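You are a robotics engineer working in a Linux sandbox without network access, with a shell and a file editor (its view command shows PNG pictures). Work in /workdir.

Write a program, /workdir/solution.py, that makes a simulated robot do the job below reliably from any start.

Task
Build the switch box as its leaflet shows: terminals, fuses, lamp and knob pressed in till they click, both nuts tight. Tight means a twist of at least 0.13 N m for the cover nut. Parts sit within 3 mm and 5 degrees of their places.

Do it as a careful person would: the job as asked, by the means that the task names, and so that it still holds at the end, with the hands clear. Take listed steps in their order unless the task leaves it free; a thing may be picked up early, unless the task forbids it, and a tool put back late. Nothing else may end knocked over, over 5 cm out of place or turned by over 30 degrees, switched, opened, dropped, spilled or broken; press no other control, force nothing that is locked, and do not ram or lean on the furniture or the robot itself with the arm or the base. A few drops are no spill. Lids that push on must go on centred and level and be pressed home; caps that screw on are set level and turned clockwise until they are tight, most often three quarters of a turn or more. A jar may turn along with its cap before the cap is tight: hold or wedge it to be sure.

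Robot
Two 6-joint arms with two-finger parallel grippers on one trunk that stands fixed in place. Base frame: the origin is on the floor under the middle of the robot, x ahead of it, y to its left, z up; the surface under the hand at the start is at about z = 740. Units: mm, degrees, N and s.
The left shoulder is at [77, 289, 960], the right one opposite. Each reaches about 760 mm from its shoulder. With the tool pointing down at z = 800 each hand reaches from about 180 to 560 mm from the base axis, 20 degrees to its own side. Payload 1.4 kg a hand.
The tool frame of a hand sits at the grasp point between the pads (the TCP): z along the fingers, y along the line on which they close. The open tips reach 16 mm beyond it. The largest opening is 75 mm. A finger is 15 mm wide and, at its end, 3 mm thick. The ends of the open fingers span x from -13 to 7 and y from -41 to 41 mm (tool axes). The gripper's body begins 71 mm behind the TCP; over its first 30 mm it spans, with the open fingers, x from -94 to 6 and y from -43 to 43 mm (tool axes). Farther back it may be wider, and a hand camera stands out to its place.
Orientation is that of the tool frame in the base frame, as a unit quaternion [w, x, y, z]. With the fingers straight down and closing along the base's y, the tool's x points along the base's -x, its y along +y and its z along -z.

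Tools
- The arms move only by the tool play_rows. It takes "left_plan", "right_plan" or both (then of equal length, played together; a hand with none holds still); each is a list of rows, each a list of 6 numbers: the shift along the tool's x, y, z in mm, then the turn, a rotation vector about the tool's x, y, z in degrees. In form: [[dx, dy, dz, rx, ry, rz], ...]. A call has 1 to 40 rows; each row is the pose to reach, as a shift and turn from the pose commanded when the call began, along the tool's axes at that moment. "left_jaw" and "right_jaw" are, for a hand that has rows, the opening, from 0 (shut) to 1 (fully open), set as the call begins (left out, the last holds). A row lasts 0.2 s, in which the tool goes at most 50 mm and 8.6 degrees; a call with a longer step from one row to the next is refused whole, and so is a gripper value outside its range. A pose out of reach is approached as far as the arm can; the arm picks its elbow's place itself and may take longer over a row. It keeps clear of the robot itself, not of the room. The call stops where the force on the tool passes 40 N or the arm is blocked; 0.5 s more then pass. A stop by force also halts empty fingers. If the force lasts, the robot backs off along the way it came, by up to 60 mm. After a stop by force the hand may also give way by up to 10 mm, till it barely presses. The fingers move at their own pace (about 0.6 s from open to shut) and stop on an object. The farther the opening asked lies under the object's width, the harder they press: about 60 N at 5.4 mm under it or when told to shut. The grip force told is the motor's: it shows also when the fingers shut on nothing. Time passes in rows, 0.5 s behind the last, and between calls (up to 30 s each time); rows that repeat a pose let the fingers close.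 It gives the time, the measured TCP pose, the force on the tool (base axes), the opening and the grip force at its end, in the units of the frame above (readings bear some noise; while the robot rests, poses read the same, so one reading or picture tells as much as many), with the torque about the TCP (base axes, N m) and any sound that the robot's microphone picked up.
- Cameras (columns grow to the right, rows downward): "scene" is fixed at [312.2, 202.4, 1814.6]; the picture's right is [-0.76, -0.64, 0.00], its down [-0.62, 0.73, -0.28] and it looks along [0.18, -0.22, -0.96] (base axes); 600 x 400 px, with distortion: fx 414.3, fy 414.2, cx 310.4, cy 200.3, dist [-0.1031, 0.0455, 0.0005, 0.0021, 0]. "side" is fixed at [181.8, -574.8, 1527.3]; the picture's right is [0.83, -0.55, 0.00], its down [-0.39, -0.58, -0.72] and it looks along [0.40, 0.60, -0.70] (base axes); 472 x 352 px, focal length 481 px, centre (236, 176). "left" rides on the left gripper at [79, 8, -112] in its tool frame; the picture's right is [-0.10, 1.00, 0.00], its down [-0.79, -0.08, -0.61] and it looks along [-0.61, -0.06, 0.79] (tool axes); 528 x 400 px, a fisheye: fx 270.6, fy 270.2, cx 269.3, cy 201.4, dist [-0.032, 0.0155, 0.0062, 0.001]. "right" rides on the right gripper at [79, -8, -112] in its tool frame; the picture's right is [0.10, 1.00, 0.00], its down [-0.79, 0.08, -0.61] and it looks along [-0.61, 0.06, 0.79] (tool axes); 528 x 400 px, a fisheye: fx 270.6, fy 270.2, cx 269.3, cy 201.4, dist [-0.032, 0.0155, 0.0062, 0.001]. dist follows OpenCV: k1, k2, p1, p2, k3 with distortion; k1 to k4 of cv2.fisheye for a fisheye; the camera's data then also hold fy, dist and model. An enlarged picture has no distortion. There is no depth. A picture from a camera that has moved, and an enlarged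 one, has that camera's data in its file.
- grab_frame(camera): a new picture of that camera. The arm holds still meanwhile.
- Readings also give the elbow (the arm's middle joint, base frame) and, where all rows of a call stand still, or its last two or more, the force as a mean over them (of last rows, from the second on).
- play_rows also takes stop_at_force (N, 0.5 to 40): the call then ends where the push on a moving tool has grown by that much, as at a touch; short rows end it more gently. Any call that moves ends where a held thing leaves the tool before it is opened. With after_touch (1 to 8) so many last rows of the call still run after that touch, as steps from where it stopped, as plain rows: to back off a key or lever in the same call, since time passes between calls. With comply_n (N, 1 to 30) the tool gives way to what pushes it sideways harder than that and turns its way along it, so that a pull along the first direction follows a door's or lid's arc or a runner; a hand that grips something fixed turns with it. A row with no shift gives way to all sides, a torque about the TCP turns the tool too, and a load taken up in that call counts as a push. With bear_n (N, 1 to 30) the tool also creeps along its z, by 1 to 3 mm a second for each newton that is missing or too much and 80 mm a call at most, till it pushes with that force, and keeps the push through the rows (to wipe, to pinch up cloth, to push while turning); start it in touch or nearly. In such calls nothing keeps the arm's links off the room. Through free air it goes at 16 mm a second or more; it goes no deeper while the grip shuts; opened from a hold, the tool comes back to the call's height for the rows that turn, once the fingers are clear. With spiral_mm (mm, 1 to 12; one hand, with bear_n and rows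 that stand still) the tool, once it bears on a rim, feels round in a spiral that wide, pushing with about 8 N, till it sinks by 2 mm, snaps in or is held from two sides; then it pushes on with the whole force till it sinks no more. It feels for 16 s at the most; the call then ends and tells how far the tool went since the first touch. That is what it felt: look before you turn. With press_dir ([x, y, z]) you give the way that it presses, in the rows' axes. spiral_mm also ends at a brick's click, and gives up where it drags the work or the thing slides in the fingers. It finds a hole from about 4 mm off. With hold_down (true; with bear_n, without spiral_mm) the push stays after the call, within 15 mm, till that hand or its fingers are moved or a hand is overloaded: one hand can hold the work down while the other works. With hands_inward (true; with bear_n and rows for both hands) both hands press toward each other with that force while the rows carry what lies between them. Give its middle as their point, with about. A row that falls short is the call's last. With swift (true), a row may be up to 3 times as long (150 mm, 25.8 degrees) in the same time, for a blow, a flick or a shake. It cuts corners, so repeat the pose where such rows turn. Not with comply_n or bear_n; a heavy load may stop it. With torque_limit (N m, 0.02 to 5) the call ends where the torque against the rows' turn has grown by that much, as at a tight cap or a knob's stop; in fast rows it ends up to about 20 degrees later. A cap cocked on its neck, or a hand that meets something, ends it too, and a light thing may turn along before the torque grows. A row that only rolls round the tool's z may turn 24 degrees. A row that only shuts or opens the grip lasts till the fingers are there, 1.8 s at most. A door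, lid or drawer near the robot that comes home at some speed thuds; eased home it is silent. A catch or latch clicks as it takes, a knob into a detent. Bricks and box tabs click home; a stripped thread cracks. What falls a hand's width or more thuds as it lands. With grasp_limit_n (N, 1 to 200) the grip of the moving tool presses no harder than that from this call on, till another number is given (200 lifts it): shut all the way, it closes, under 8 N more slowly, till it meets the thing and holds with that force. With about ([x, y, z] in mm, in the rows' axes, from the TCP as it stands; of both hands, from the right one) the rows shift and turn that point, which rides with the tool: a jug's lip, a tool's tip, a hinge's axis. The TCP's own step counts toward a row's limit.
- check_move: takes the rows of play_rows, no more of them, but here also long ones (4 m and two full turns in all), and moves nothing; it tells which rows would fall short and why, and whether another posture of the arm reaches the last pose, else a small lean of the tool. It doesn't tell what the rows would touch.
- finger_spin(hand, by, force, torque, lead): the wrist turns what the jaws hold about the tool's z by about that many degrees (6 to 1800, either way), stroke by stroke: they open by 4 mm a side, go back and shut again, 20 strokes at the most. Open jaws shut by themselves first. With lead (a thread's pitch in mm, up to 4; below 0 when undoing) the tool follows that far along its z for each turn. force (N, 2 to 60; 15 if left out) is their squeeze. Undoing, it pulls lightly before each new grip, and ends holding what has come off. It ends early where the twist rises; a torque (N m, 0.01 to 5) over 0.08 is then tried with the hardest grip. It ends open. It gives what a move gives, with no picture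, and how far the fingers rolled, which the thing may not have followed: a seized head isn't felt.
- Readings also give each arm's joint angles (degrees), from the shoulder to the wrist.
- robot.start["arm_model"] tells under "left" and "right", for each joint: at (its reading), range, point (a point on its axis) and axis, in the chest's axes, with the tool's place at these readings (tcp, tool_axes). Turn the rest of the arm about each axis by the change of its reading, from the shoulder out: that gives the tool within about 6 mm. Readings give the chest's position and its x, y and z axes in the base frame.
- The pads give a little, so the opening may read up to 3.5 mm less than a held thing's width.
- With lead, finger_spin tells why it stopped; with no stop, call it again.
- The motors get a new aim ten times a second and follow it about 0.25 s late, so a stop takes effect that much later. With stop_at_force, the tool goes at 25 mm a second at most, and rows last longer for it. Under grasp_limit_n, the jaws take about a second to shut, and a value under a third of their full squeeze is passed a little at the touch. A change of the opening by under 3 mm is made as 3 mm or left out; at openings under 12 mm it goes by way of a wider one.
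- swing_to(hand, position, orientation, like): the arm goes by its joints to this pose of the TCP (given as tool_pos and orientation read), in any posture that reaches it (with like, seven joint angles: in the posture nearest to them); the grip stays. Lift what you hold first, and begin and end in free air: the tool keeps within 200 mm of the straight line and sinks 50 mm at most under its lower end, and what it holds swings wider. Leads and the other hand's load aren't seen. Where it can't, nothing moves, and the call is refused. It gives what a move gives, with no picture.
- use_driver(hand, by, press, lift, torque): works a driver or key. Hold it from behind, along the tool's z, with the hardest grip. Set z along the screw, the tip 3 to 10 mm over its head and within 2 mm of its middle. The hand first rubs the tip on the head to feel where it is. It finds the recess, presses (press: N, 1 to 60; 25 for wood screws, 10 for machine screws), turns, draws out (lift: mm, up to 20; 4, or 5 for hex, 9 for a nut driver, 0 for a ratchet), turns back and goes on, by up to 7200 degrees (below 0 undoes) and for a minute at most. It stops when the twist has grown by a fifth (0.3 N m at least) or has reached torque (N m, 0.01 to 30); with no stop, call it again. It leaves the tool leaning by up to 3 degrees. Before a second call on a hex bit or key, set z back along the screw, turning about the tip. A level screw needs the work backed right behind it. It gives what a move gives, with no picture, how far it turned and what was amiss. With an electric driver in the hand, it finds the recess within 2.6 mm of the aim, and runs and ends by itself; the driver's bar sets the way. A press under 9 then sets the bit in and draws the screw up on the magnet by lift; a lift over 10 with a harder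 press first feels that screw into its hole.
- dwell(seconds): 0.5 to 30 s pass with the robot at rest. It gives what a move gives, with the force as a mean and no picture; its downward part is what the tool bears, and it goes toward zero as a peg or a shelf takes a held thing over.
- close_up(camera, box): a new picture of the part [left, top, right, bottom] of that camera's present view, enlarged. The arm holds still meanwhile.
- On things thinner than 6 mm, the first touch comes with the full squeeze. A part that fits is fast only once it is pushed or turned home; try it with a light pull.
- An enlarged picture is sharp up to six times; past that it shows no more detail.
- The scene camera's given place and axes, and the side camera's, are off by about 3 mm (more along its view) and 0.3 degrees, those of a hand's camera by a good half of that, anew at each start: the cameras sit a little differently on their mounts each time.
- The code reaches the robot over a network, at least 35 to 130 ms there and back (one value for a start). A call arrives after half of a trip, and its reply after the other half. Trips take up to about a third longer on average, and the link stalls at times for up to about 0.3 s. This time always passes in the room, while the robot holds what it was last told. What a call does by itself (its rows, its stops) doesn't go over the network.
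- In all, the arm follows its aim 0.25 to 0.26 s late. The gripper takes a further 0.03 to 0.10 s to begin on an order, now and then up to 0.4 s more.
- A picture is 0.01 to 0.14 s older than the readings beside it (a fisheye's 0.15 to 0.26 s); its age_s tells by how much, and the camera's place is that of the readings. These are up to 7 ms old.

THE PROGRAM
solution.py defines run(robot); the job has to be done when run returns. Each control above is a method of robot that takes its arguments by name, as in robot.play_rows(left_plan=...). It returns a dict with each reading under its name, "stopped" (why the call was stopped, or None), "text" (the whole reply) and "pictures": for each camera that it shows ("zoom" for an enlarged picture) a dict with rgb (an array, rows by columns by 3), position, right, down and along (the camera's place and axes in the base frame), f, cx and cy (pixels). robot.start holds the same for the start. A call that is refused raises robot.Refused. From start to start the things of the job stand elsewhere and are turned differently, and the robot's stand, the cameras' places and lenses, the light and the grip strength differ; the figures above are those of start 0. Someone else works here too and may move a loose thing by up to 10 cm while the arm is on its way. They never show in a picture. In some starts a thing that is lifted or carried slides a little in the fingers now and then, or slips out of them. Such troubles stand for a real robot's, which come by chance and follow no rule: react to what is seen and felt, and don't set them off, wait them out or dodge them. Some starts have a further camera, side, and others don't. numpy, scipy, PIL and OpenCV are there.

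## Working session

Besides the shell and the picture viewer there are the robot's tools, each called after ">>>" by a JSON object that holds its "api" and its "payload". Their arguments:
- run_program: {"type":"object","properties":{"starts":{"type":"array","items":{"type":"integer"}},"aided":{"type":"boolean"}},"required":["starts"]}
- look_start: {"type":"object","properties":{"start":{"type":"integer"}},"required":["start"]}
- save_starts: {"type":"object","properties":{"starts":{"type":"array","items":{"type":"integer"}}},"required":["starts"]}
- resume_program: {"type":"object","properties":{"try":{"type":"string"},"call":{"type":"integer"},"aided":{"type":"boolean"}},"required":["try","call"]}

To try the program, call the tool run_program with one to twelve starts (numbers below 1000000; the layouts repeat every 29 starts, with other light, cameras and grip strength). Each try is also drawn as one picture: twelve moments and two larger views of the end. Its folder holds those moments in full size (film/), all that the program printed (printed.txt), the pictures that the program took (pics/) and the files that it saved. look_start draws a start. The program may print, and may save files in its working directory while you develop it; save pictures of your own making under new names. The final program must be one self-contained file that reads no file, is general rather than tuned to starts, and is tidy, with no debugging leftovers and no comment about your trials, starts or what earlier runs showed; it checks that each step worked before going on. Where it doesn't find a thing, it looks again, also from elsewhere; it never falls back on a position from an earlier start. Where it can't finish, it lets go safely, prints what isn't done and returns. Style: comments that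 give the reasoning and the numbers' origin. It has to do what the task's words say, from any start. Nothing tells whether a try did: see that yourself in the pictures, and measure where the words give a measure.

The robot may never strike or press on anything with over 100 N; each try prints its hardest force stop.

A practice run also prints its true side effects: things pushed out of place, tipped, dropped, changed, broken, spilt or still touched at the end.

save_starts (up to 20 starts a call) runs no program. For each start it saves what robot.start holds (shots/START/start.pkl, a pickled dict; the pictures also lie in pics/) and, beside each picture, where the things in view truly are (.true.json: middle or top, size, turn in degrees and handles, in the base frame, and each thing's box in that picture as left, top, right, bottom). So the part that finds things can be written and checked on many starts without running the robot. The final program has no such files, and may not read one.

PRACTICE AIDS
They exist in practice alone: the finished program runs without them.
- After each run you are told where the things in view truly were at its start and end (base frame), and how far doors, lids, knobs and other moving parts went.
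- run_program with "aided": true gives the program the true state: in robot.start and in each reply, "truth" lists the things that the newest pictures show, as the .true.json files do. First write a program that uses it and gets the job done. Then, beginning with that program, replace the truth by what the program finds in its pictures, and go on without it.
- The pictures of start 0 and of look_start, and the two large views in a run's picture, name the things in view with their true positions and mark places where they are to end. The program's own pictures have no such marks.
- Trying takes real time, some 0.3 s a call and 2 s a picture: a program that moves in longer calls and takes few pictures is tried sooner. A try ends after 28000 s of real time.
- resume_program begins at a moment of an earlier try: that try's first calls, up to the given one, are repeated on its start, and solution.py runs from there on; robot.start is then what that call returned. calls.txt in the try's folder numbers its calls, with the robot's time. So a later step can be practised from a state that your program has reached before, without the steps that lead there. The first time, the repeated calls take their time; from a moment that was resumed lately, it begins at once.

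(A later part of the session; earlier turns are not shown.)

>>> {"api": "run_program", "payload": {"starts": [339,340,341,342,343,344,345,346,347,348,349,350]}}

```text
start 339: the program ran to its end; ended at 1379 s after 695 calls; force stops 0; side effects: none; picture: runs/075_start339/film.png
truly, at the start (base frame, mm): cable grommet middle [519.0, 230.0, 765.0], turned -59.0 degrees; cable grommet middle [458.0, 160.0, 765.0], turned -61.0 degrees; cover panel middle [606.0, 245.0, 776.0], turned -90.0 degrees; grey terminal middle [639.0, -298.0, 759.0], turned -25.0 degrees; blue terminal middle [481.0, -150.0, 759.0], turned 86.0 degrees; green terminal middle [345.0, -127.0, 754.0], turned 180.0 degrees; fuse carrier middle [345.0, -175.0, 756.0], turned 180.0 degrees; cover nut middle [404.0, 325.0, 759.0], turned -67.0 degrees; fuse carrier middle [477.0, -219.0, 761.0], turned 132.0 degrees; cover nut middle [557.0, -181.0, 759.0], turned -3.0 degrees; pilot lamp middle [556.0, -275.0, 768.0], turned 90.0 degrees; fluted knob middle [593.0, -133.0, 760.0], turned 92.0 degrees; switch box middle [521.0, 20.0, 781.0], turned -90.0 degrees; assembly board middle [521.0, 20.0, 752.0], turned -90.0 degrees
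truly, at the end (base frame, mm): cable grommet middle [491.0, -71.0, 781.0], turned -90.0 degrees; cable grommet middle [490.0, 109.0, 781.0], turned -90.0 degrees; cover panel middle [521.0, 18.0, 806.0], turned -90.0 degrees; grey terminal middle [536.0, 69.0, 771.0], turned 90.0 degrees; blue terminal middle [536.0, 52.0, 771.0], turned 90.0 degrees; green terminal middle [536.0, 35.0, 771.0], turned 90.0 degrees; fuse carrier middle [536.0, -27.0, 774.0], turned -90.0 degrees; cover nut middle [520.0, 95.0, 803.0], turned -76.0 degrees; fuse carrier middle [536.0, 3.0, 774.0], turned -90.0 degrees; cover nut middle [521.0, -57.0, 803.0], turned -77.0 degrees; pilot lamp middle [485.0, -22.0, 796.0], turned 113.0 degrees; fluted knob middle [484.0, 59.0, 804.0], turned 77.0 degrees; ear defenders middle [100.0, -850.0, 1001.0], turned 170.0 degrees; safety goggles middle [-100.0, -750.0, 997.0], turned -170.0 degrees; folded work shirt middle [490.0, 546.0, 769.0], turned -89.0 degrees; top tool cabinet drawer middle [-100.0, -717.0, 872.0], slid to 0.0 (shut 0.0, open 375.0)
truly, parts that move: top tool cabinet drawer slides from 0 (shut) to 375 (open) mm: 0 at the start, 0 to 0 on the way, 0 at the end
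The switch box is built.

start 340: the program ran to its end; ended at 1518 s after 749 calls; force stops 0; side effects: none; picture: runs/075_start340/film.png
truly, at the start (base frame, mm): cable grommet middle [665.0, 57.0, 765.0], turned 166.0 degrees; cable grommet middle [393.0, 119.0, 765.0], turned 66.0 degrees; cover panel middle [606.0, 295.0, 776.0], turned -90.0 degrees; grey terminal middle [348.0, -215.0, 755.0], turned -180.0 degrees; blue terminal middle [617.0, -170.0, 759.0], turned 178.0 degrees; green terminal middle [378.0, -109.0, 759.0], turned 73.0 degrees; fuse carrier middle [534.0, -75.0, 761.0], turned -66.0 degrees; cover nut middle [396.0, 373.0, 759.0], turned -57.0 degrees; fuse carrier middle [536.0, -164.0, 768.0], turned 84.0 degrees; cover nut middle [432.0, -103.0, 759.0], turned 155.0 degrees; pilot lamp middle [556.0, -225.0, 768.0], turned 90.0 degrees; fluted knob middle [480.0, -110.0, 760.0], turned -133.0 degrees; switch box middle [521.0, 70.0, 781.0], turned -90.0 degrees; assembly board middle [521.0, 70.0, 752.0], turned -90.0 degrees
truly, at the end (base frame, mm): cable grommet middle [491.0, -19.0, 781.0], turned 90.0 degrees; cable grommet middle [489.0, 162.0, 781.0], turned 90.0 degrees; cover panel middle [520.0, 72.0, 806.0], turned -90.0 degrees; grey terminal middle [536.0, 122.0, 771.0], turned 90.0 degrees; blue terminal middle [536.0, 105.0, 771.0], turned -89.0 degrees; green terminal middle [536.0, 88.0, 771.0], turned -89.0 degrees; fuse carrier middle [536.0, 56.0, 774.0], turned -90.0 degrees; cover nut middle [520.0, 148.0, 803.0], turned 11.0 degrees; fuse carrier middle [536.0, 26.0, 774.0], turned 90.0 degrees; cover nut middle [521.0, -4.0, 803.0], turned 62.0 degrees; pilot lamp middle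 [484.0, 32.0, 796.0], turned 38.0 degrees; fluted knob middle [484.0, 112.0, 804.0], turned -164.0 degrees; ear defenders middle [100.0, -800.0, 1001.0], turned 170.0 degrees; safety goggles middle [-100.0, -700.0, 997.0], turned -170.0 degrees; top tool cabinet drawer middle [-100.0, -667.0, 872.0], slid to 0.0 (shut 0.0, open 375.0); folded work shirt middle [490.0, 596.0, 769.0], turned -89.0 degrees
truly, parts that move: top tool cabinet drawer slides from 0 (shut) to 375 (open) mm: 0 at the start, 0 to 0 on the way, 0 at the end
fuse carrier: the fingers do not get the fuse carrier
cable grommet: the cable grommet had to be shoved into the open
The switch box is built.

start 341: the program ran to its end; ended at 1325 s after 659 calls; force stops 0; side effects: none; picture: runs/075_start341/film.png
truly, at the start (base frame, mm): cable grommet middle [644.0, 187.0, 765.0], turned 96.0 degrees; cable grommet middle [406.0, 354.0, 765.0], turned -129.0 degrees; cover panel middle [606.0, 345.0, 776.0], turned -90.0 degrees; grey terminal middle [625.0, -175.0, 759.0], turned 162.0 degrees; blue terminal middle [346.0, -33.0, 754.0], turned -180.0 degrees; green terminal middle [366.0, -112.0, 759.0], turned 176.0 degrees; fuse carrier middle [431.0, -37.0, 761.0], turned 150.0 degrees; cover nut middle [433.0, 449.0, 759.0], turned -122.0 degrees; fuse carrier middle [556.0, -115.0, 768.0], turned -90.0 degrees; cover nut middle [425.0, -101.0, 759.0], turned 138.0 degrees; pilot lamp middle [556.0, -175.0, 768.0], turned 90.0 degrees; fluted knob middle [486.0, -106.0, 760.0], turned -134.0 degrees; switch box middle [521.0, 120.0, 781.0], turned -90.0 degrees; assembly board middle [521.0, 120.0, 752.0], turned -90.0 degrees
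truly, at the end (base frame, mm): cable grommet middle [492.0, 209.0, 781.0], turned 91.0 degrees; cable grommet middle [493.0, 29.0, 781.0], turned -89.0 degrees; cover panel middle [522.0, 119.0, 806.0], turned -90.0 degrees; grey terminal middle [538.0, 170.0, 771.0], turned -90.0 degrees; blue terminal middle [538.0, 153.0, 771.0], turned 91.0 degrees; green terminal middle [538.0, 136.0, 771.0], turned -90.0 degrees; fuse carrier middle [538.0, 104.0, 774.0], turned -89.0 degrees; cover nut middle [522.0, 195.0, 803.0], turned -70.0 degrees; fuse carrier middle [539.0, 74.0, 774.0], turned -89.0 degrees; cover nut middle [523.0, 43.0, 803.0], turned 103.0 degrees; pilot lamp middle [486.0, 78.0, 796.0], turned 69.0 degrees; fluted knob middle [486.0, 159.0, 804.0], turned -177.0 degrees; ear defenders middle [100.0, -750.0, 1001.0], turned 170.0 degrees; safety goggles middle [-100.0, -650.0, 997.0], turned -170.0 degrees; top tool cabinet drawer middle [-100.0, -617.0, 872.0], slid to 0.0 (shut 0.0, open 375.0); second tool cabinet drawer middle [-100.0, -617.0, 779.0], slid to 0.0 (shut 0.0, open 375.0)
truly, parts that move: top tool cabinet drawer slides from 0 (shut) to 375 (open) mm: 0 at the start, 0 to 0 on the way, 0 at the end; second tool cabinet drawer slides from 0 (shut) to 375 (open) mm: 0 at the start, 0 to 0 on the way, 0 at the end
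The switch box is built.

start 342: the program ran to its end; ended at 1483 s after 724 calls; force stops 0; side effects: none; picture: runs/075_start342/film.png
truly, at the start (base frame, mm): cable grommet middle [399.0, 201.0, 765.0], turned -52.0 degrees; cable grommet middle [439.0, 301.0, 765.0], turned -79.0 degrees; cover panel middle [606.0, 345.0, 776.0], turned -90.0 degrees; grey terminal middle [606.0, -206.0, 759.0], turned -45.0 degrees; blue terminal middle [402.0, -68.0, 759.0], turned -120.0 degrees; green terminal middle [494.0, -23.0, 759.0], turned 160.0 degrees; fuse carrier middle [601.0, -58.0, 761.0], turned -68.0 degrees; cover nut middle [467.0, 413.0, 759.0], turned -21.0 degrees; fuse carrier middle [556.0, -115.0, 768.0], turned -90.0 degrees; cover nut middle [334.0, -88.0, 747.0], turned -25.0 degrees; pilot lamp middle [556.0, -175.0, 768.0], turned 90.0 degrees; fluted knob middle [480.0, -116.0, 760.0], turned 15.0 degrees; ear defenders middle [100.0, -750.0, 1001.0], turned 170.0 degrees; switch box middle [521.0, 120.0, 781.0], turned -90.0 degrees; assembly board middle [521.0, 120.0, 752.0], turned -90.0 degrees; top tool cabinet drawer middle [-100.0, -617.0, 872.0], slid to 0.0 (shut 0.0, open 375.0)
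truly, at the end (base frame, mm): cable grommet middle [486.0, 209.0, 781.0], turned -88.0 degrees; cable grommet middle [491.0, 29.0, 781.0], turned -88.0 degrees; cover panel middle [519.0, 121.0, 806.0], turned -89.0 degrees; grey terminal middle [534.0, 171.0, 771.0], turned -89.0 degrees; blue terminal middle [534.0, 154.0, 771.0], turned -89.0 degrees; green terminal middle [535.0, 137.0, 771.0], turned -88.0 degrees; fuse carrier middle [536.0, 75.0, 774.0], turned -88.0 degrees; cover nut middle [517.0, 196.0, 803.0], turned 21.0 degrees; fuse carrier middle [536.0, 105.0, 774.0], turned -88.0 degrees; cover nut middle [521.0, 44.0, 803.0], turned -107.0 degrees; pilot lamp middle [484.0, 80.0, 796.0], turned 23.0 degrees; fluted knob middle [482.0, 159.0, 804.0], turned 62.0 degrees; ear defenders middle [100.0, -750.0, 1001.0], turned 170.0 degrees; safety goggles middle [-100.0, -650.0, 997.0], turned -170.0 degrees; top tool cabinet drawer middle [-100.0, -617.0, 872.0], slid to 0.0 (shut 0.0, open 375.0); second tool cabinet drawer middle [-100.0, -617.0, 779.0], slid to 0.0 (shut 0.0, open 375.0)
truly, parts that move: top tool cabinet drawer slides from 0 (shut) to 375 (open) mm: 0 at the start, 0 to 0 on the way, 0 at the end; second tool cabinet drawer slides from 0 (shut) to 375 (open) mm: 0 at the start, 0 to 0 on the way, 0 at the end
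fuse carrier: the fuse carrier is not where it was
fuse carrier: the fuse carrier had to be shoved into the open
The switch box is built.

start 343: the program ran to its end; ended at 1407 s after 694 calls; force stops 0; side effects: none; picture: runs/075_start343/film.png
truly, at the start (base frame, mm): cable grommet middle [397.0, 162.0, 765.0], turned -127.0 degrees; cable grommet middle [371.0, -40.0, 765.0], turned 118.0 degrees; cover panel middle [606.0, 195.0, 776.0], turned -90.0 degrees; grey terminal middle [622.0, -301.0, 759.0], turned 133.0 degrees; blue terminal middle [331.0, -180.0, 747.0], turned 136.0 degrees; green terminal middle [511.0, -192.0, 759.0], turned 99.0 degrees; fuse carrier middle [622.0, -220.0, 761.0], turned 70.0 degrees; cover nut middle [438.0, 292.0, 759.0], turned 176.0 degrees; fuse carrier middle [443.0, -226.0, 761.0], turned 91.0 degrees; cover nut middle [322.0, -260.0, 747.0], turned 72.0 degrees; pilot lamp middle [556.0, -325.0, 768.0], turned 90.0 degrees; fluted knob middle [451.0, -177.0, 760.0], turned -180.0 degrees; switch box middle [521.0, -30.0, 781.0], turned -90.0 degrees; assembly board middle [521.0, -30.0, 752.0], turned -90.0 degrees
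truly, at the end (base frame, mm): cable grommet middle [492.0, 60.0, 781.0], turned -91.0 degrees; cable grommet middle [490.0, -120.0, 781.0], turned 89.0 degrees; cover panel middle [521.0, -31.0, 806.0], turned -91.0 degrees; grey terminal middle [538.0, 19.0, 771.0], turned -91.0 degrees; blue terminal middle [538.0, 2.0, 771.0], turned -91.0 degrees; green terminal middle [538.0, -15.0, 771.0], turned -91.0 degrees; fuse carrier middle [537.0, -47.0, 774.0], turned -91.0 degrees; cover nut middle [523.0, 45.0, 803.0], turned -134.0 degrees; fuse carrier middle [536.0, -77.0, 774.0], turned -91.0 degrees; cover nut middle [520.0, -107.0, 803.0], turned -95.0 degrees; pilot lamp middle [485.0, -71.0, 796.0], turned 112.0 degrees; fluted knob middle [486.0, 10.0, 804.0], turned 0.0 degrees; folded work shirt middle [490.0, 496.0, 769.0], turned -89.0 degrees; ear defenders middle [100.0, -900.0, 1001.0], turned 170.0 degrees; folded work shirt middle [507.0, 501.0, 749.0], turned -91.0 degrees; safety goggles middle [-100.0, -800.0, 997.0], turned -170.0 degrees
The switch box is built.

start 344: the program ran to its end; ended at 1509 s after 747 calls; force stops 0; side effects: none; picture: runs/075_start344/film.png
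truly, at the start (base frame, mm): cable grommet middle [385.0, -129.0, 765.0], turned 142.0 degrees; cable grommet middle [615.0, 20.0, 765.0], turned 78.0 degrees; cover panel middle [606.0, 145.0, 776.0], turned -90.0 degrees; grey terminal middle [637.0, -356.0, 759.0], turned -47.0 degrees; blue terminal middle [541.0, -223.0, 759.0], turned -93.0 degrees; green terminal middle [396.0, -254.0, 759.0], turned 12.0 degrees; fuse carrier middle [478.0, -253.0, 761.0], turned 128.0 degrees; cover nut middle [423.0, 186.0, 759.0], turned 55.0 degrees; fuse carrier middle [619.0, -238.0, 761.0], turned 154.0 degrees; cover nut middle [491.0, -315.0, 759.0], turned 90.0 degrees; pilot lamp middle [556.0, -375.0, 768.0], turned 90.0 degrees; fluted knob middle [345.0, -289.0, 748.0], turned 81.0 degrees; switch box middle [521.0, -80.0, 781.0], turned -90.0 degrees; assembly board middle [521.0, -80.0, 752.0], turned -90.0 degrees
truly, at the end (base frame, mm): cable grommet middle [489.0, -170.0, 781.0], turned 91.0 degrees; cable grommet middle [487.0, 10.0, 781.0], turned 89.0 degrees; cover panel middle [518.0, -80.0, 806.0], turned -89.0 degrees; grey terminal middle [533.0, -29.0, 771.0], turned -89.0 degrees; blue terminal middle [534.0, -46.0, 771.0], turned -89.0 degrees; green terminal middle [534.0, -63.0, 771.0], turned -89.0 degrees; fuse carrier middle [534.0, -125.0, 774.0], turned -89.0 degrees; cover nut middle [517.0, -3.0, 803.0], turned 101.0 degrees; fuse carrier middle [534.0, -95.0, 774.0], turned -89.0 degrees; cover nut middle [519.0, -155.0, 803.0], turned -12.0 degrees; pilot lamp middle [482.0, -121.0, 796.0], turned 114.0 degrees; fluted knob middle [482.0, -40.0, 804.0], turned 6.0 degrees; folded work shirt middle [490.0, 446.0, 769.0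], turned -89.0 degrees; folded work shirt middle [507.0, 451.0, 749.0], turned -91.0 degrees
The switch box is built.

start 345: the program ran to its end; ended at 1459 s after 723 calls; force stops 1, the hardest at 40 N; side effects: none; picture: runs/075_start345/film.png
truly, at the start (base frame, mm): cable grommet middle [408.0, 33.0, 765.0], turned -151.0 degrees; cable grommet middle [408.0, 327.0, 765.0], turned -94.0 degrees; cover panel middle [606.0, 345.0, 776.0], turned -90.0 degrees; grey terminal middle [650.0, -88.0, 759.0], turned 62.0 degrees; blue terminal middle [421.0, -120.0, 766.0], turned -90.0 degrees; green terminal middle [436.0, -62.0, 759.0], turned -21.0 degrees; fuse carrier middle [333.0, -92.0, 754.0], turned -173.0 degrees; cover nut middle [487.0, 437.0, 759.0], turned -170.0 degrees; fuse carrier middle [537.0, -86.0, 761.0], turned 97.0 degrees; cover nut middle [592.0, -62.0, 759.0], turned 174.0 degrees; pilot lamp middle [556.0, -175.0, 768.0], turned 90.0 degrees; fluted knob middle [322.0, -24.0, 748.0], turned -104.0 degrees; switch box middle [521.0, 120.0, 781.0], turned -90.0 degrees; assembly board middle [521.0, 120.0, 752.0], turned -90.0 degrees
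truly, at the end (base frame, mm): cable grommet middle [499.0, 28.0, 781.0], turned -88.0 degrees; cable grommet middle [493.0, 208.0, 781.0], turned -88.0 degrees; cover panel middle [527.0, 119.0, 806.0], turned -88.0 degrees; grey terminal middle [540.0, 170.0, 771.0], turned 92.0 degrees; blue terminal middle [541.0, 153.0, 771.0], turned -88.0 degrees; green terminal middle [542.0, 136.0, 771.0], turned -88.0 degrees; fuse carrier middle [543.0, 74.0, 774.0], turned 92.0 degrees; cover nut middle [524.0, 195.0, 803.0], turned -151.0 degrees; fuse carrier middle [542.0, 104.0, 774.0], turned -88.0 degrees; cover nut middle [529.0, 43.0, 803.0], turned -140.0 degrees; pilot lamp middle [492.0, 78.0, 796.0], turned 25.0 degrees; fluted knob middle [489.0, 158.0, 804.0], turned -103.0 degrees; ear defenders middle [100.0, -750.0, 1001.0], turned 170.0 degrees; safety goggles middle [-100.0, -650.0, 997.0], turned -170.0 degrees; top tool cabinet drawer middle [-100.0, -617.0, 872.0], slid to 0.0 (shut 0.0, open 375.0); second tool cabinet drawer middle [-100.0, -617.0, 779.0], slid to 0.0 (shut 0.0, open 375.0)
truly, parts that move: top tool cabinet drawer slides from 0 (shut) to 375 (open) mm: 0 at the start, 0 to 0 on the way, 0 at the end; second tool cabinet drawer slides from 0 (shut) to 375 (open) mm: 0 at the start, 0 to 0 on the way, 0 at the end
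grey terminal: stopped in row 7 (left hand): the held thing left the tool; the commanded pose is now the measured one
fuse carrier: the fuse carrier is not where it was
cover panel: stopped in row 5 (left hand): the held thing left the tool; the commanded pose is now the measured one
The switch box is built.

start 346: the program ran to its end; ended at 1647 s after 777 calls; force stops 0; side effects: none; picture: runs/075_start346/film.png
truly, at the start (base frame, mm): cable grommet middle [335.0, 53.0, 746.0], turned 47.0 degrees; cable grommet middle [517.0, 290.0, 765.0], turned -14.0 degrees; cover panel middle [606.0, 295.0, 776.0], turned -90.0 degrees; grey terminal middle [645.0, -81.0, 759.0], turned 138.0 degrees; blue terminal middle [324.0, -150.0, 747.0], turned -128.0 degrees; green terminal middle [471.0, -142.0, 759.0], turned -159.0 degrees; fuse carrier middle [544.0, -76.0, 761.0], turned 89.0 degrees; cover nut middle [457.0, 353.0, 759.0], turned 106.0 degrees; fuse carrier middle [602.0, -169.0, 761.0], turned 34.0 degrees; cover nut middle [365.0, -80.0, 759.0], turned -105.0 degrees; pilot lamp middle [556.0, -225.0, 768.0], turned 90.0 degrees; fluted knob middle [415.0, -166.0, 760.0], turned 5.0 degrees; switch box middle [521.0, 70.0, 781.0], turned -90.0 degrees; assembly board middle [521.0, 70.0, 752.0], turned -90.0 degrees
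truly, at the end (base frame, mm): cable grommet middle [490.0, -16.0, 781.0], turned -90.0 degrees; cable grommet middle [490.0, 164.0, 781.0], turned 90.0 degrees; cover panel middle [520.0, 73.0, 806.0], turned -90.0 degrees; grey terminal middle [536.0, 123.0, 771.0], turned 89.0 degrees; blue terminal middle [536.0, 106.0, 771.0], turned 90.0 degrees; green terminal middle [536.0, 89.0, 771.0], turned 90.0 degrees; fuse carrier middle [536.0, 57.0, 774.0], turned -90.0 degrees; cover nut middle [521.0, 149.0, 803.0], turned 164.0 degrees; fuse carrier middle [536.0, 27.0, 774.0], turned -90.0 degrees; cover nut middle [520.0, -3.0, 803.0], turned 156.0 degrees; pilot lamp middle [484.0, 33.0, 796.0], turned 67.0 degrees; fluted knob middle [484.0, 113.0, 804.0], turned -56.0 degrees; ear defenders middle [100.0, -800.0, 1001.0], turned 170.0 degrees; safety goggles middle [-100.0, -700.0, 997.0], turned -170.0 degrees; top tool cabinet drawer middle [-100.0, -667.0, 872.0], slid to 0.0 (shut 0.0, open 375.0); folded work shirt middle [490.0, 596.0, 769.0], turned -89.0 degrees
truly, parts that move: top tool cabinet drawer slides from 0 (shut) to 375 (open) mm: 0 at the start, 0 to 0 on the way, 0 at the end
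grey terminal: the grey terminal had to be shoved into the open
grey terminal: the grey terminal had to be shoved into the open
fuse carrier: the fingers meet something at the fuse carrier
The switch box is built.

start 347: the program ran to its end; ended at 1412 s after 677 calls; force stops 1, the hardest at 40 N; side effects: none; picture: runs/075_start347/film.png
truly, at the start (base frame, mm): cable grommet middle [419.0, 164.0, 765.0], turned -141.0 degrees; cable grommet middle [429.0, 263.0, 765.0], turned -95.0 degrees; cover panel middle [606.0, 245.0, 776.0], turned -90.0 degrees; grey terminal middle [628.0, -145.0, 759.0], turned -120.0 degrees; blue terminal middle [528.0, -188.0, 759.0], turned 99.0 degrees; green terminal middle [388.0, -172.0, 759.0], turned -146.0 degrees; fuse carrier middle [328.0, -174.0, 749.0], turned -153.0 degrees; cover nut middle [488.0, 341.0, 759.0], turned 174.0 degrees; fuse carrier middle [585.0, -204.0, 761.0], turned -151.0 degrees; cover nut middle [391.0, -121.0, 759.0], turned 47.0 degrees; pilot lamp middle [556.0, -275.0, 768.0], turned 90.0 degrees; fluted knob middle [442.0, -168.0, 760.0], turned 157.0 degrees; switch box middle [521.0, 20.0, 781.0], turned -90.0 degrees; ear defenders middle [100.0, -850.0, 1001.0], turned 170.0 degrees; assembly board middle [521.0, 20.0, 752.0], turned -90.0 degrees; safety goggles middle [-100.0, -750.0, 997.0], turned -170.0 degrees
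truly, at the end (base frame, mm): cable grommet middle [492.0, 112.0, 781.0], turned -91.0 degrees; cable grommet middle [489.0, -68.0, 781.0], turned -90.0 degrees; cover panel middle [520.0, 21.0, 806.0], turned -91.0 degrees; grey terminal middle [537.0, 71.0, 771.0], turned 89.0 degrees; blue terminal middle [537.0, 54.0, 771.0], turned 89.0 degrees; green terminal middle [537.0, 37.0, 771.0], turned 90.0 degrees; fuse carrier middle [535.0, -25.0, 774.0], turned -91.0 degrees; cover nut middle [522.0, 97.0, 803.0], turned 37.0 degrees; fuse carrier middle [536.0, 5.0, 774.0], turned -91.0 degrees; cover nut middle [520.0, -55.0, 803.0], turned -44.0 degrees; pilot lamp middle [484.0, -19.0, 796.0], turned 112.0 degrees; fluted knob middle [485.0, 61.0, 804.0], turned 94.0 degrees; ear defenders middle [100.0, -850.0, 1001.0], turned 170.0 degrees; safety goggles middle [-100.0, -750.0, 997.0], turned -170.0 degrees; folded work shirt middle [489.0, 546.0, 769.0], turned -89.0 degrees; top tool cabinet drawer middle [-100.0, -717.0, 872.0], slid to 0.0 (shut 0.0, open 375.0)
truly, parts that move: top tool cabinet drawer slides from 0 (shut) to 375 (open) mm: 0 at the start, 0 to 0 on the way, 0 at the end
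green terminal: the fingers do not get the green terminal
The switch box is built.

start 348: the program ran to its end; ended at 1331 s after 649 calls; force stops 0; side effects: none; picture: runs/075_start348/film.png
truly, at the start (base frame, mm): cable grommet middle [409.0, 169.0, 765.0], turned -68.0 degrees; cable grommet middle [422.0, -48.0, 765.0], turned 11.0 degrees; cover panel middle [606.0, 295.0, 776.0], turned -90.0 degrees; grey terminal middle [641.0, -250.0, 759.0], turned -116.0 degrees; blue terminal middle [438.0, -164.0, 759.0], turned 101.0 degrees; green terminal middle [379.0, -141.0, 759.0], turned 58.0 degrees; fuse carrier middle [516.0, -104.0, 761.0], turned 165.0 degrees; cover nut middle [464.0, 378.0, 759.0], turned -103.0 degrees; fuse carrier middle [520.0, -161.0, 761.0], turned -3.0 degrees; cover nut middle [327.0, -132.0, 747.0], turned 103.0 degrees; pilot lamp middle [556.0, -225.0, 768.0], turned 90.0 degrees; fluted knob middle [614.0, -142.0, 760.0], turned 142.0 degrees; switch box middle [521.0, 70.0, 781.0], turned -90.0 degrees; assembly board middle [521.0, 70.0, 752.0], turned -90.0 degrees
truly, at the end (base frame, mm): cable grommet middle [493.0, 162.0, 781.0], turned -90.0 degrees; cable grommet middle [494.0, -19.0, 781.0], turned -90.0 degrees; cover panel middle [523.0, 72.0, 806.0], turned -90.0 degrees; grey terminal middle [539.0, 122.0, 771.0], turned 90.0 degrees; blue terminal middle [539.0, 105.0, 771.0], turned -89.0 degrees; green terminal middle [539.0, 88.0, 771.0], turned -90.0 degrees; fuse carrier middle [539.0, 56.0, 774.0], turned -90.0 degrees; cover nut middle [523.0, 148.0, 803.0], turned -167.0 degrees; fuse carrier middle [539.0, 26.0, 774.0], turned -90.0 degrees; cover nut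 middle [524.0, -4.0, 803.0], turned 66.0 degrees; pilot lamp middle [487.0, 31.0, 796.0], turned 22.0 degrees; fluted knob middle [487.0, 112.0, 804.0], turned 110.0 degrees; ear defenders middle [100.0, -800.0, 1001.0], turned 170.0 degrees; safety goggles middle [-100.0, -700.0, 997.0], turned -170.0 degrees; top tool cabinet drawer middle [-100.0, -667.0, 872.0], slid to 0.0 (shut 0.0, open 375.0); folded work shirt middle [489.0, 596.0, 769.0], turned -89.0 degrees
truly, parts that move: top tool cabinet drawer slides from 0 (shut) to 375 (open) mm: 0 at the start, 0 to 0 on the way, 0 at the end
The switch box is built.

start 349: the program ran to its end; ended at 1366 s after 708 calls; force stops 0; side effects: none; picture: runs/075_start349/film.png
truly, at the start (base frame, mm): cable grommet middle [494.0, 218.0, 765.0], turned -111.0 degrees; cable grommet middle [487.0, -108.0, 765.0], turned 166.0 degrees; cover panel middle [606.0, 245.0, 776.0], turned -90.0 degrees; grey terminal middle [640.0, -177.0, 759.0], turned 62.0 degrees; blue terminal middle [546.0, -185.0, 759.0], turned 94.0 degrees; green terminal middle [422.0, -142.0, 759.0], turned -159.0 degrees; fuse carrier middle [585.0, -126.0, 761.0], turned 180.0 degrees; cover nut middle [463.0, 361.0, 750.0], turned 178.0 degrees; fuse carrier middle [556.0, -215.0, 768.0], turned -90.0 degrees; cover nut middle [332.0, -143.0, 747.0], turned 8.0 degrees; pilot lamp middle [556.0, -275.0, 768.0], turned 90.0 degrees; fluted knob middle [434.0, -205.0, 760.0], turned -173.0 degrees; switch box middle [521.0, 20.0, 781.0], turned -90.0 degrees; assembly board middle [521.0, 20.0, 752.0], turned -90.0 degrees; top tool cabinet drawer middle [-100.0, -717.0, 872.0], slid to 0.0 (shut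 0.0, open 375.0)
truly, at the end (base frame, mm): cable grommet middle [491.0, 111.0, 781.0], turned -90.0 degrees; cable grommet middle [492.0, -69.0, 781.0], turned 90.0 degrees; cover panel middle [521.0, 21.0, 806.0], turned -90.0 degrees; grey terminal middle [537.0, 71.0, 771.0], turned 90.0 degrees; blue terminal middle [537.0, 54.0, 771.0], turned 91.0 degrees; green terminal middle [537.0, 37.0, 771.0], turned 91.0 degrees; fuse carrier middle [537.0, 5.0, 774.0], turned -90.0 degrees; cover nut middle [521.0, 97.0, 803.0], turned 37.0 degrees; fuse carrier middle [537.0, -25.0, 774.0], turned -90.0 degrees; cover nut middle [522.0, -55.0, 803.0], turned -61.0 degrees; pilot lamp middle [485.0, -19.0, 796.0], turned 89.0 degrees; fluted knob middle [485.0, 61.0, 804.0], turned 141.0 degrees; ear defenders middle [100.0, -850.0, 1001.0], turned 170.0 degrees; safety goggles middle [-100.0, -750.0, 997.0], turned -170.0 degrees; folded work shirt middle [489.0, 546.0, 769.0], turned -89.0 degrees; top tool cabinet drawer middle [-100.0, -717.0, 872.0], slid to 0.0 (shut 0.0, open 375.0)
truly, parts that move: top tool cabinet drawer slides from 0 (shut) to 375 (open) mm: 0 at the start, 0 to 0 on the way, 0 at the end
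cover nut: the fingers miss the nut
The switch box is built.

start 350: the program ran to its end; ended at 1390 s after 708 calls; force stops 0; side effects: none; picture: runs/075_start350/film.png
truly, at the start (base frame, mm): cable grommet middle [394.0, -19.0, 765.0], turned 154.0 degrees; cable grommet middle [345.0, -109.0, 758.0], turned -95.0 degrees; cover panel middle [606.0, 145.0, 776.0], turned -90.0 degrees; grey terminal middle [421.0, -334.0, 759.0], turned 127.0 degrees; blue terminal middle [480.0, -244.0, 759.0], turned -5.0 degrees; green terminal middle [396.0, -263.0, 759.0], turned -87.0 degrees; fuse carrier middle [538.0, -283.0, 761.0], turned 79.0 degrees; cover nut middle [431.0, 230.0, 759.0], turned 105.0 degrees; fuse carrier middle [604.0, -318.0, 761.0], turned -141.0 degrees; cover nut middle [491.0, -315.0, 759.0], turned 90.0 degrees; pilot lamp middle [556.0, -375.0, 768.0], turned 90.0 degrees; fluted knob middle [362.0, -302.0, 760.0], turned 64.0 degrees; switch box middle [521.0, -80.0, 781.0], turned -90.0 degrees; assembly board middle [521.0, -80.0, 752.0], turned -90.0 degrees
truly, at the end (base frame, mm): cable grommet middle [494.0, 12.0, 781.0], turned -91.0 degrees; cable grommet middle [489.0, -167.0, 781.0], turned 89.0 degrees; cover panel middle [522.0, -78.0, 806.0], turned -92.0 degrees; grey terminal middle [539.0, -28.0, 771.0], turned -91.0 degrees; blue terminal middle [538.0, -45.0, 771.0], turned -91.0 degrees; green terminal middle [538.0, -62.0, 771.0], turned -91.0 degrees; fuse carrier middle [537.0, -94.0, 774.0], turned -91.0 degrees; cover nut middle [523.0, -2.0, 803.0], turned 150.0 degrees; fuse carrier middle [536.0, -124.0, 774.0], turned -91.0 degrees; cover nut middle [520.0, -154.0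, 803.0], turned 2.0 degrees; pilot lamp middle [484.0, -117.0, 796.0], turned 141.0 degrees; fluted knob middle [486.0, -37.0, 804.0], turned 90.0 degrees; folded work shirt middle [489.0, 446.0, 769.0], turned -89.0 degrees; folded work shirt middle [506.0, 451.0, 749.0], turned -91.0 degrees
The switch box is built.
```

View /workdir/runs/075_start345/film.png

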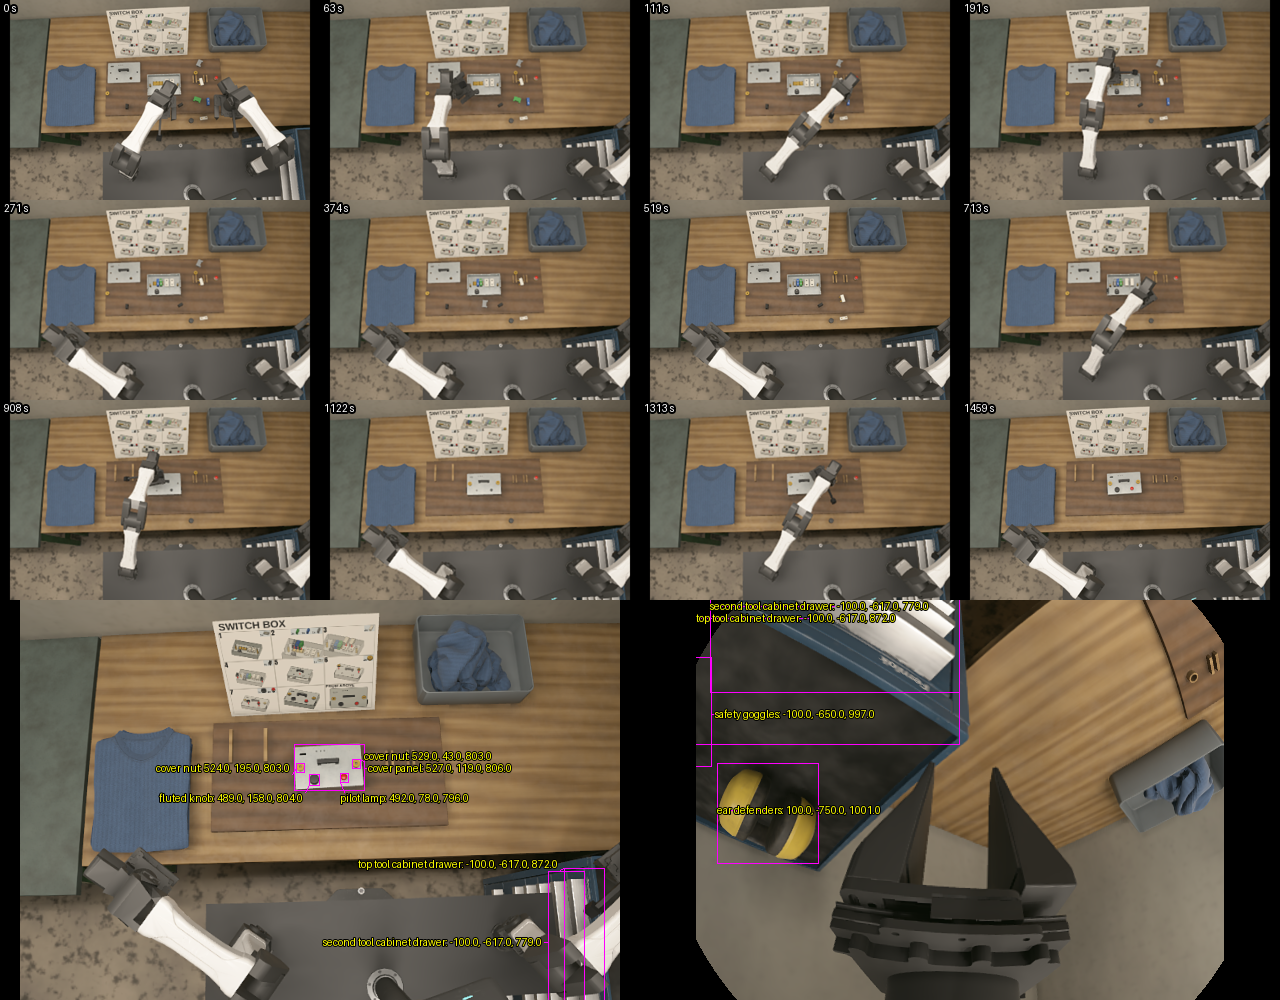

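View /workdir/runs/075_start349/film.png

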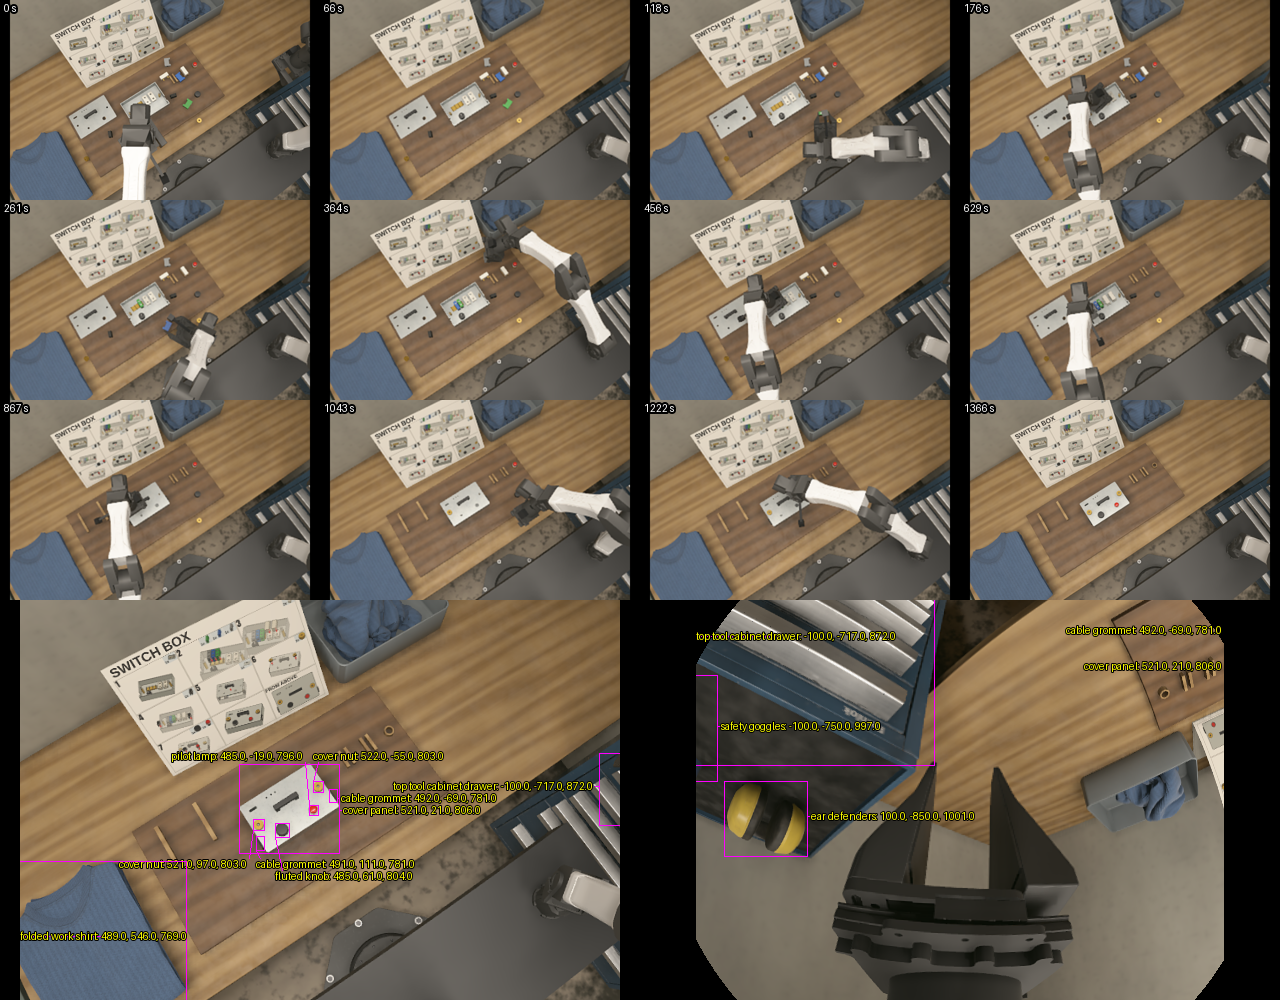

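```bash
cd /workdir; cmp solution.py good/v8.py && cmp solution.py runs/075_start350/solution.py && echo "final file = tested file"; grep -n -E "open\(|pickle|imread|imwrite|truth|import " solution.py; for d in runs/074_* runs/075_*; do grep -v "is built" $d/printed.txt | sed "s|^|${d##*start} |" | cut -c1-100; done; grep -c . runs/075_start347/calls.txt; grep -i -n "stop\|force" runs/075_start34[57]/calls.txt | head
```

```text
final file = tested file
8:import functools
9:import itertools
11:import cv2
12:import numpy as np
13:from scipy.spatial import ConvexHull
14:from scipy.spatial.transform import Rotation
327 cover nut: the cover nut is not where it was
328 green terminal: the green terminal is not where it was
328 grey terminal: the grey terminal had to be shoved into the open
329 green terminal: the green terminal is not where it was
332 grey terminal: the grey terminal had to be shoved into the open
332 grey terminal: the grey terminal had to be shoved into the open
334 blue terminal: the fingers meet something at the blue terminal
334 grey terminal: the fingers do not get the grey terminal
334 cable grommet: the cable grommet is not where it was
335 grey terminal: the grey terminal had to be shoved into the open
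335 grey terminal: the grey terminal had to be shoved into the open
337 blue terminal: the fingers meet something at the blue terminal
340 fuse carrier: the fingers do not get the fuse carrier
340 cable grommet: the cable grommet had to be shoved into the open
342 fuse carrier: the fuse carrier is not where it was
342 fuse carrier: the fuse carrier had to be shoved into the open
345 grey terminal: stopped in row 7 (left hand): the held thing left the tool; the commanded pose is
345 fuse carrier: the fuse carrier is not where it was
345 cover panel: stopped in row 5 (left hand): the held thing left the tool; the commanded pose is n
346 grey terminal: the grey terminal had to be shoved into the open
346 grey terminal: the grey terminal had to be shoved into the open
346 fuse carrier: the fingers meet something at the fuse carrier
347 green terminal: the fingers do not get the green terminal
349 cover nut: the fingers miss the nut
677
```

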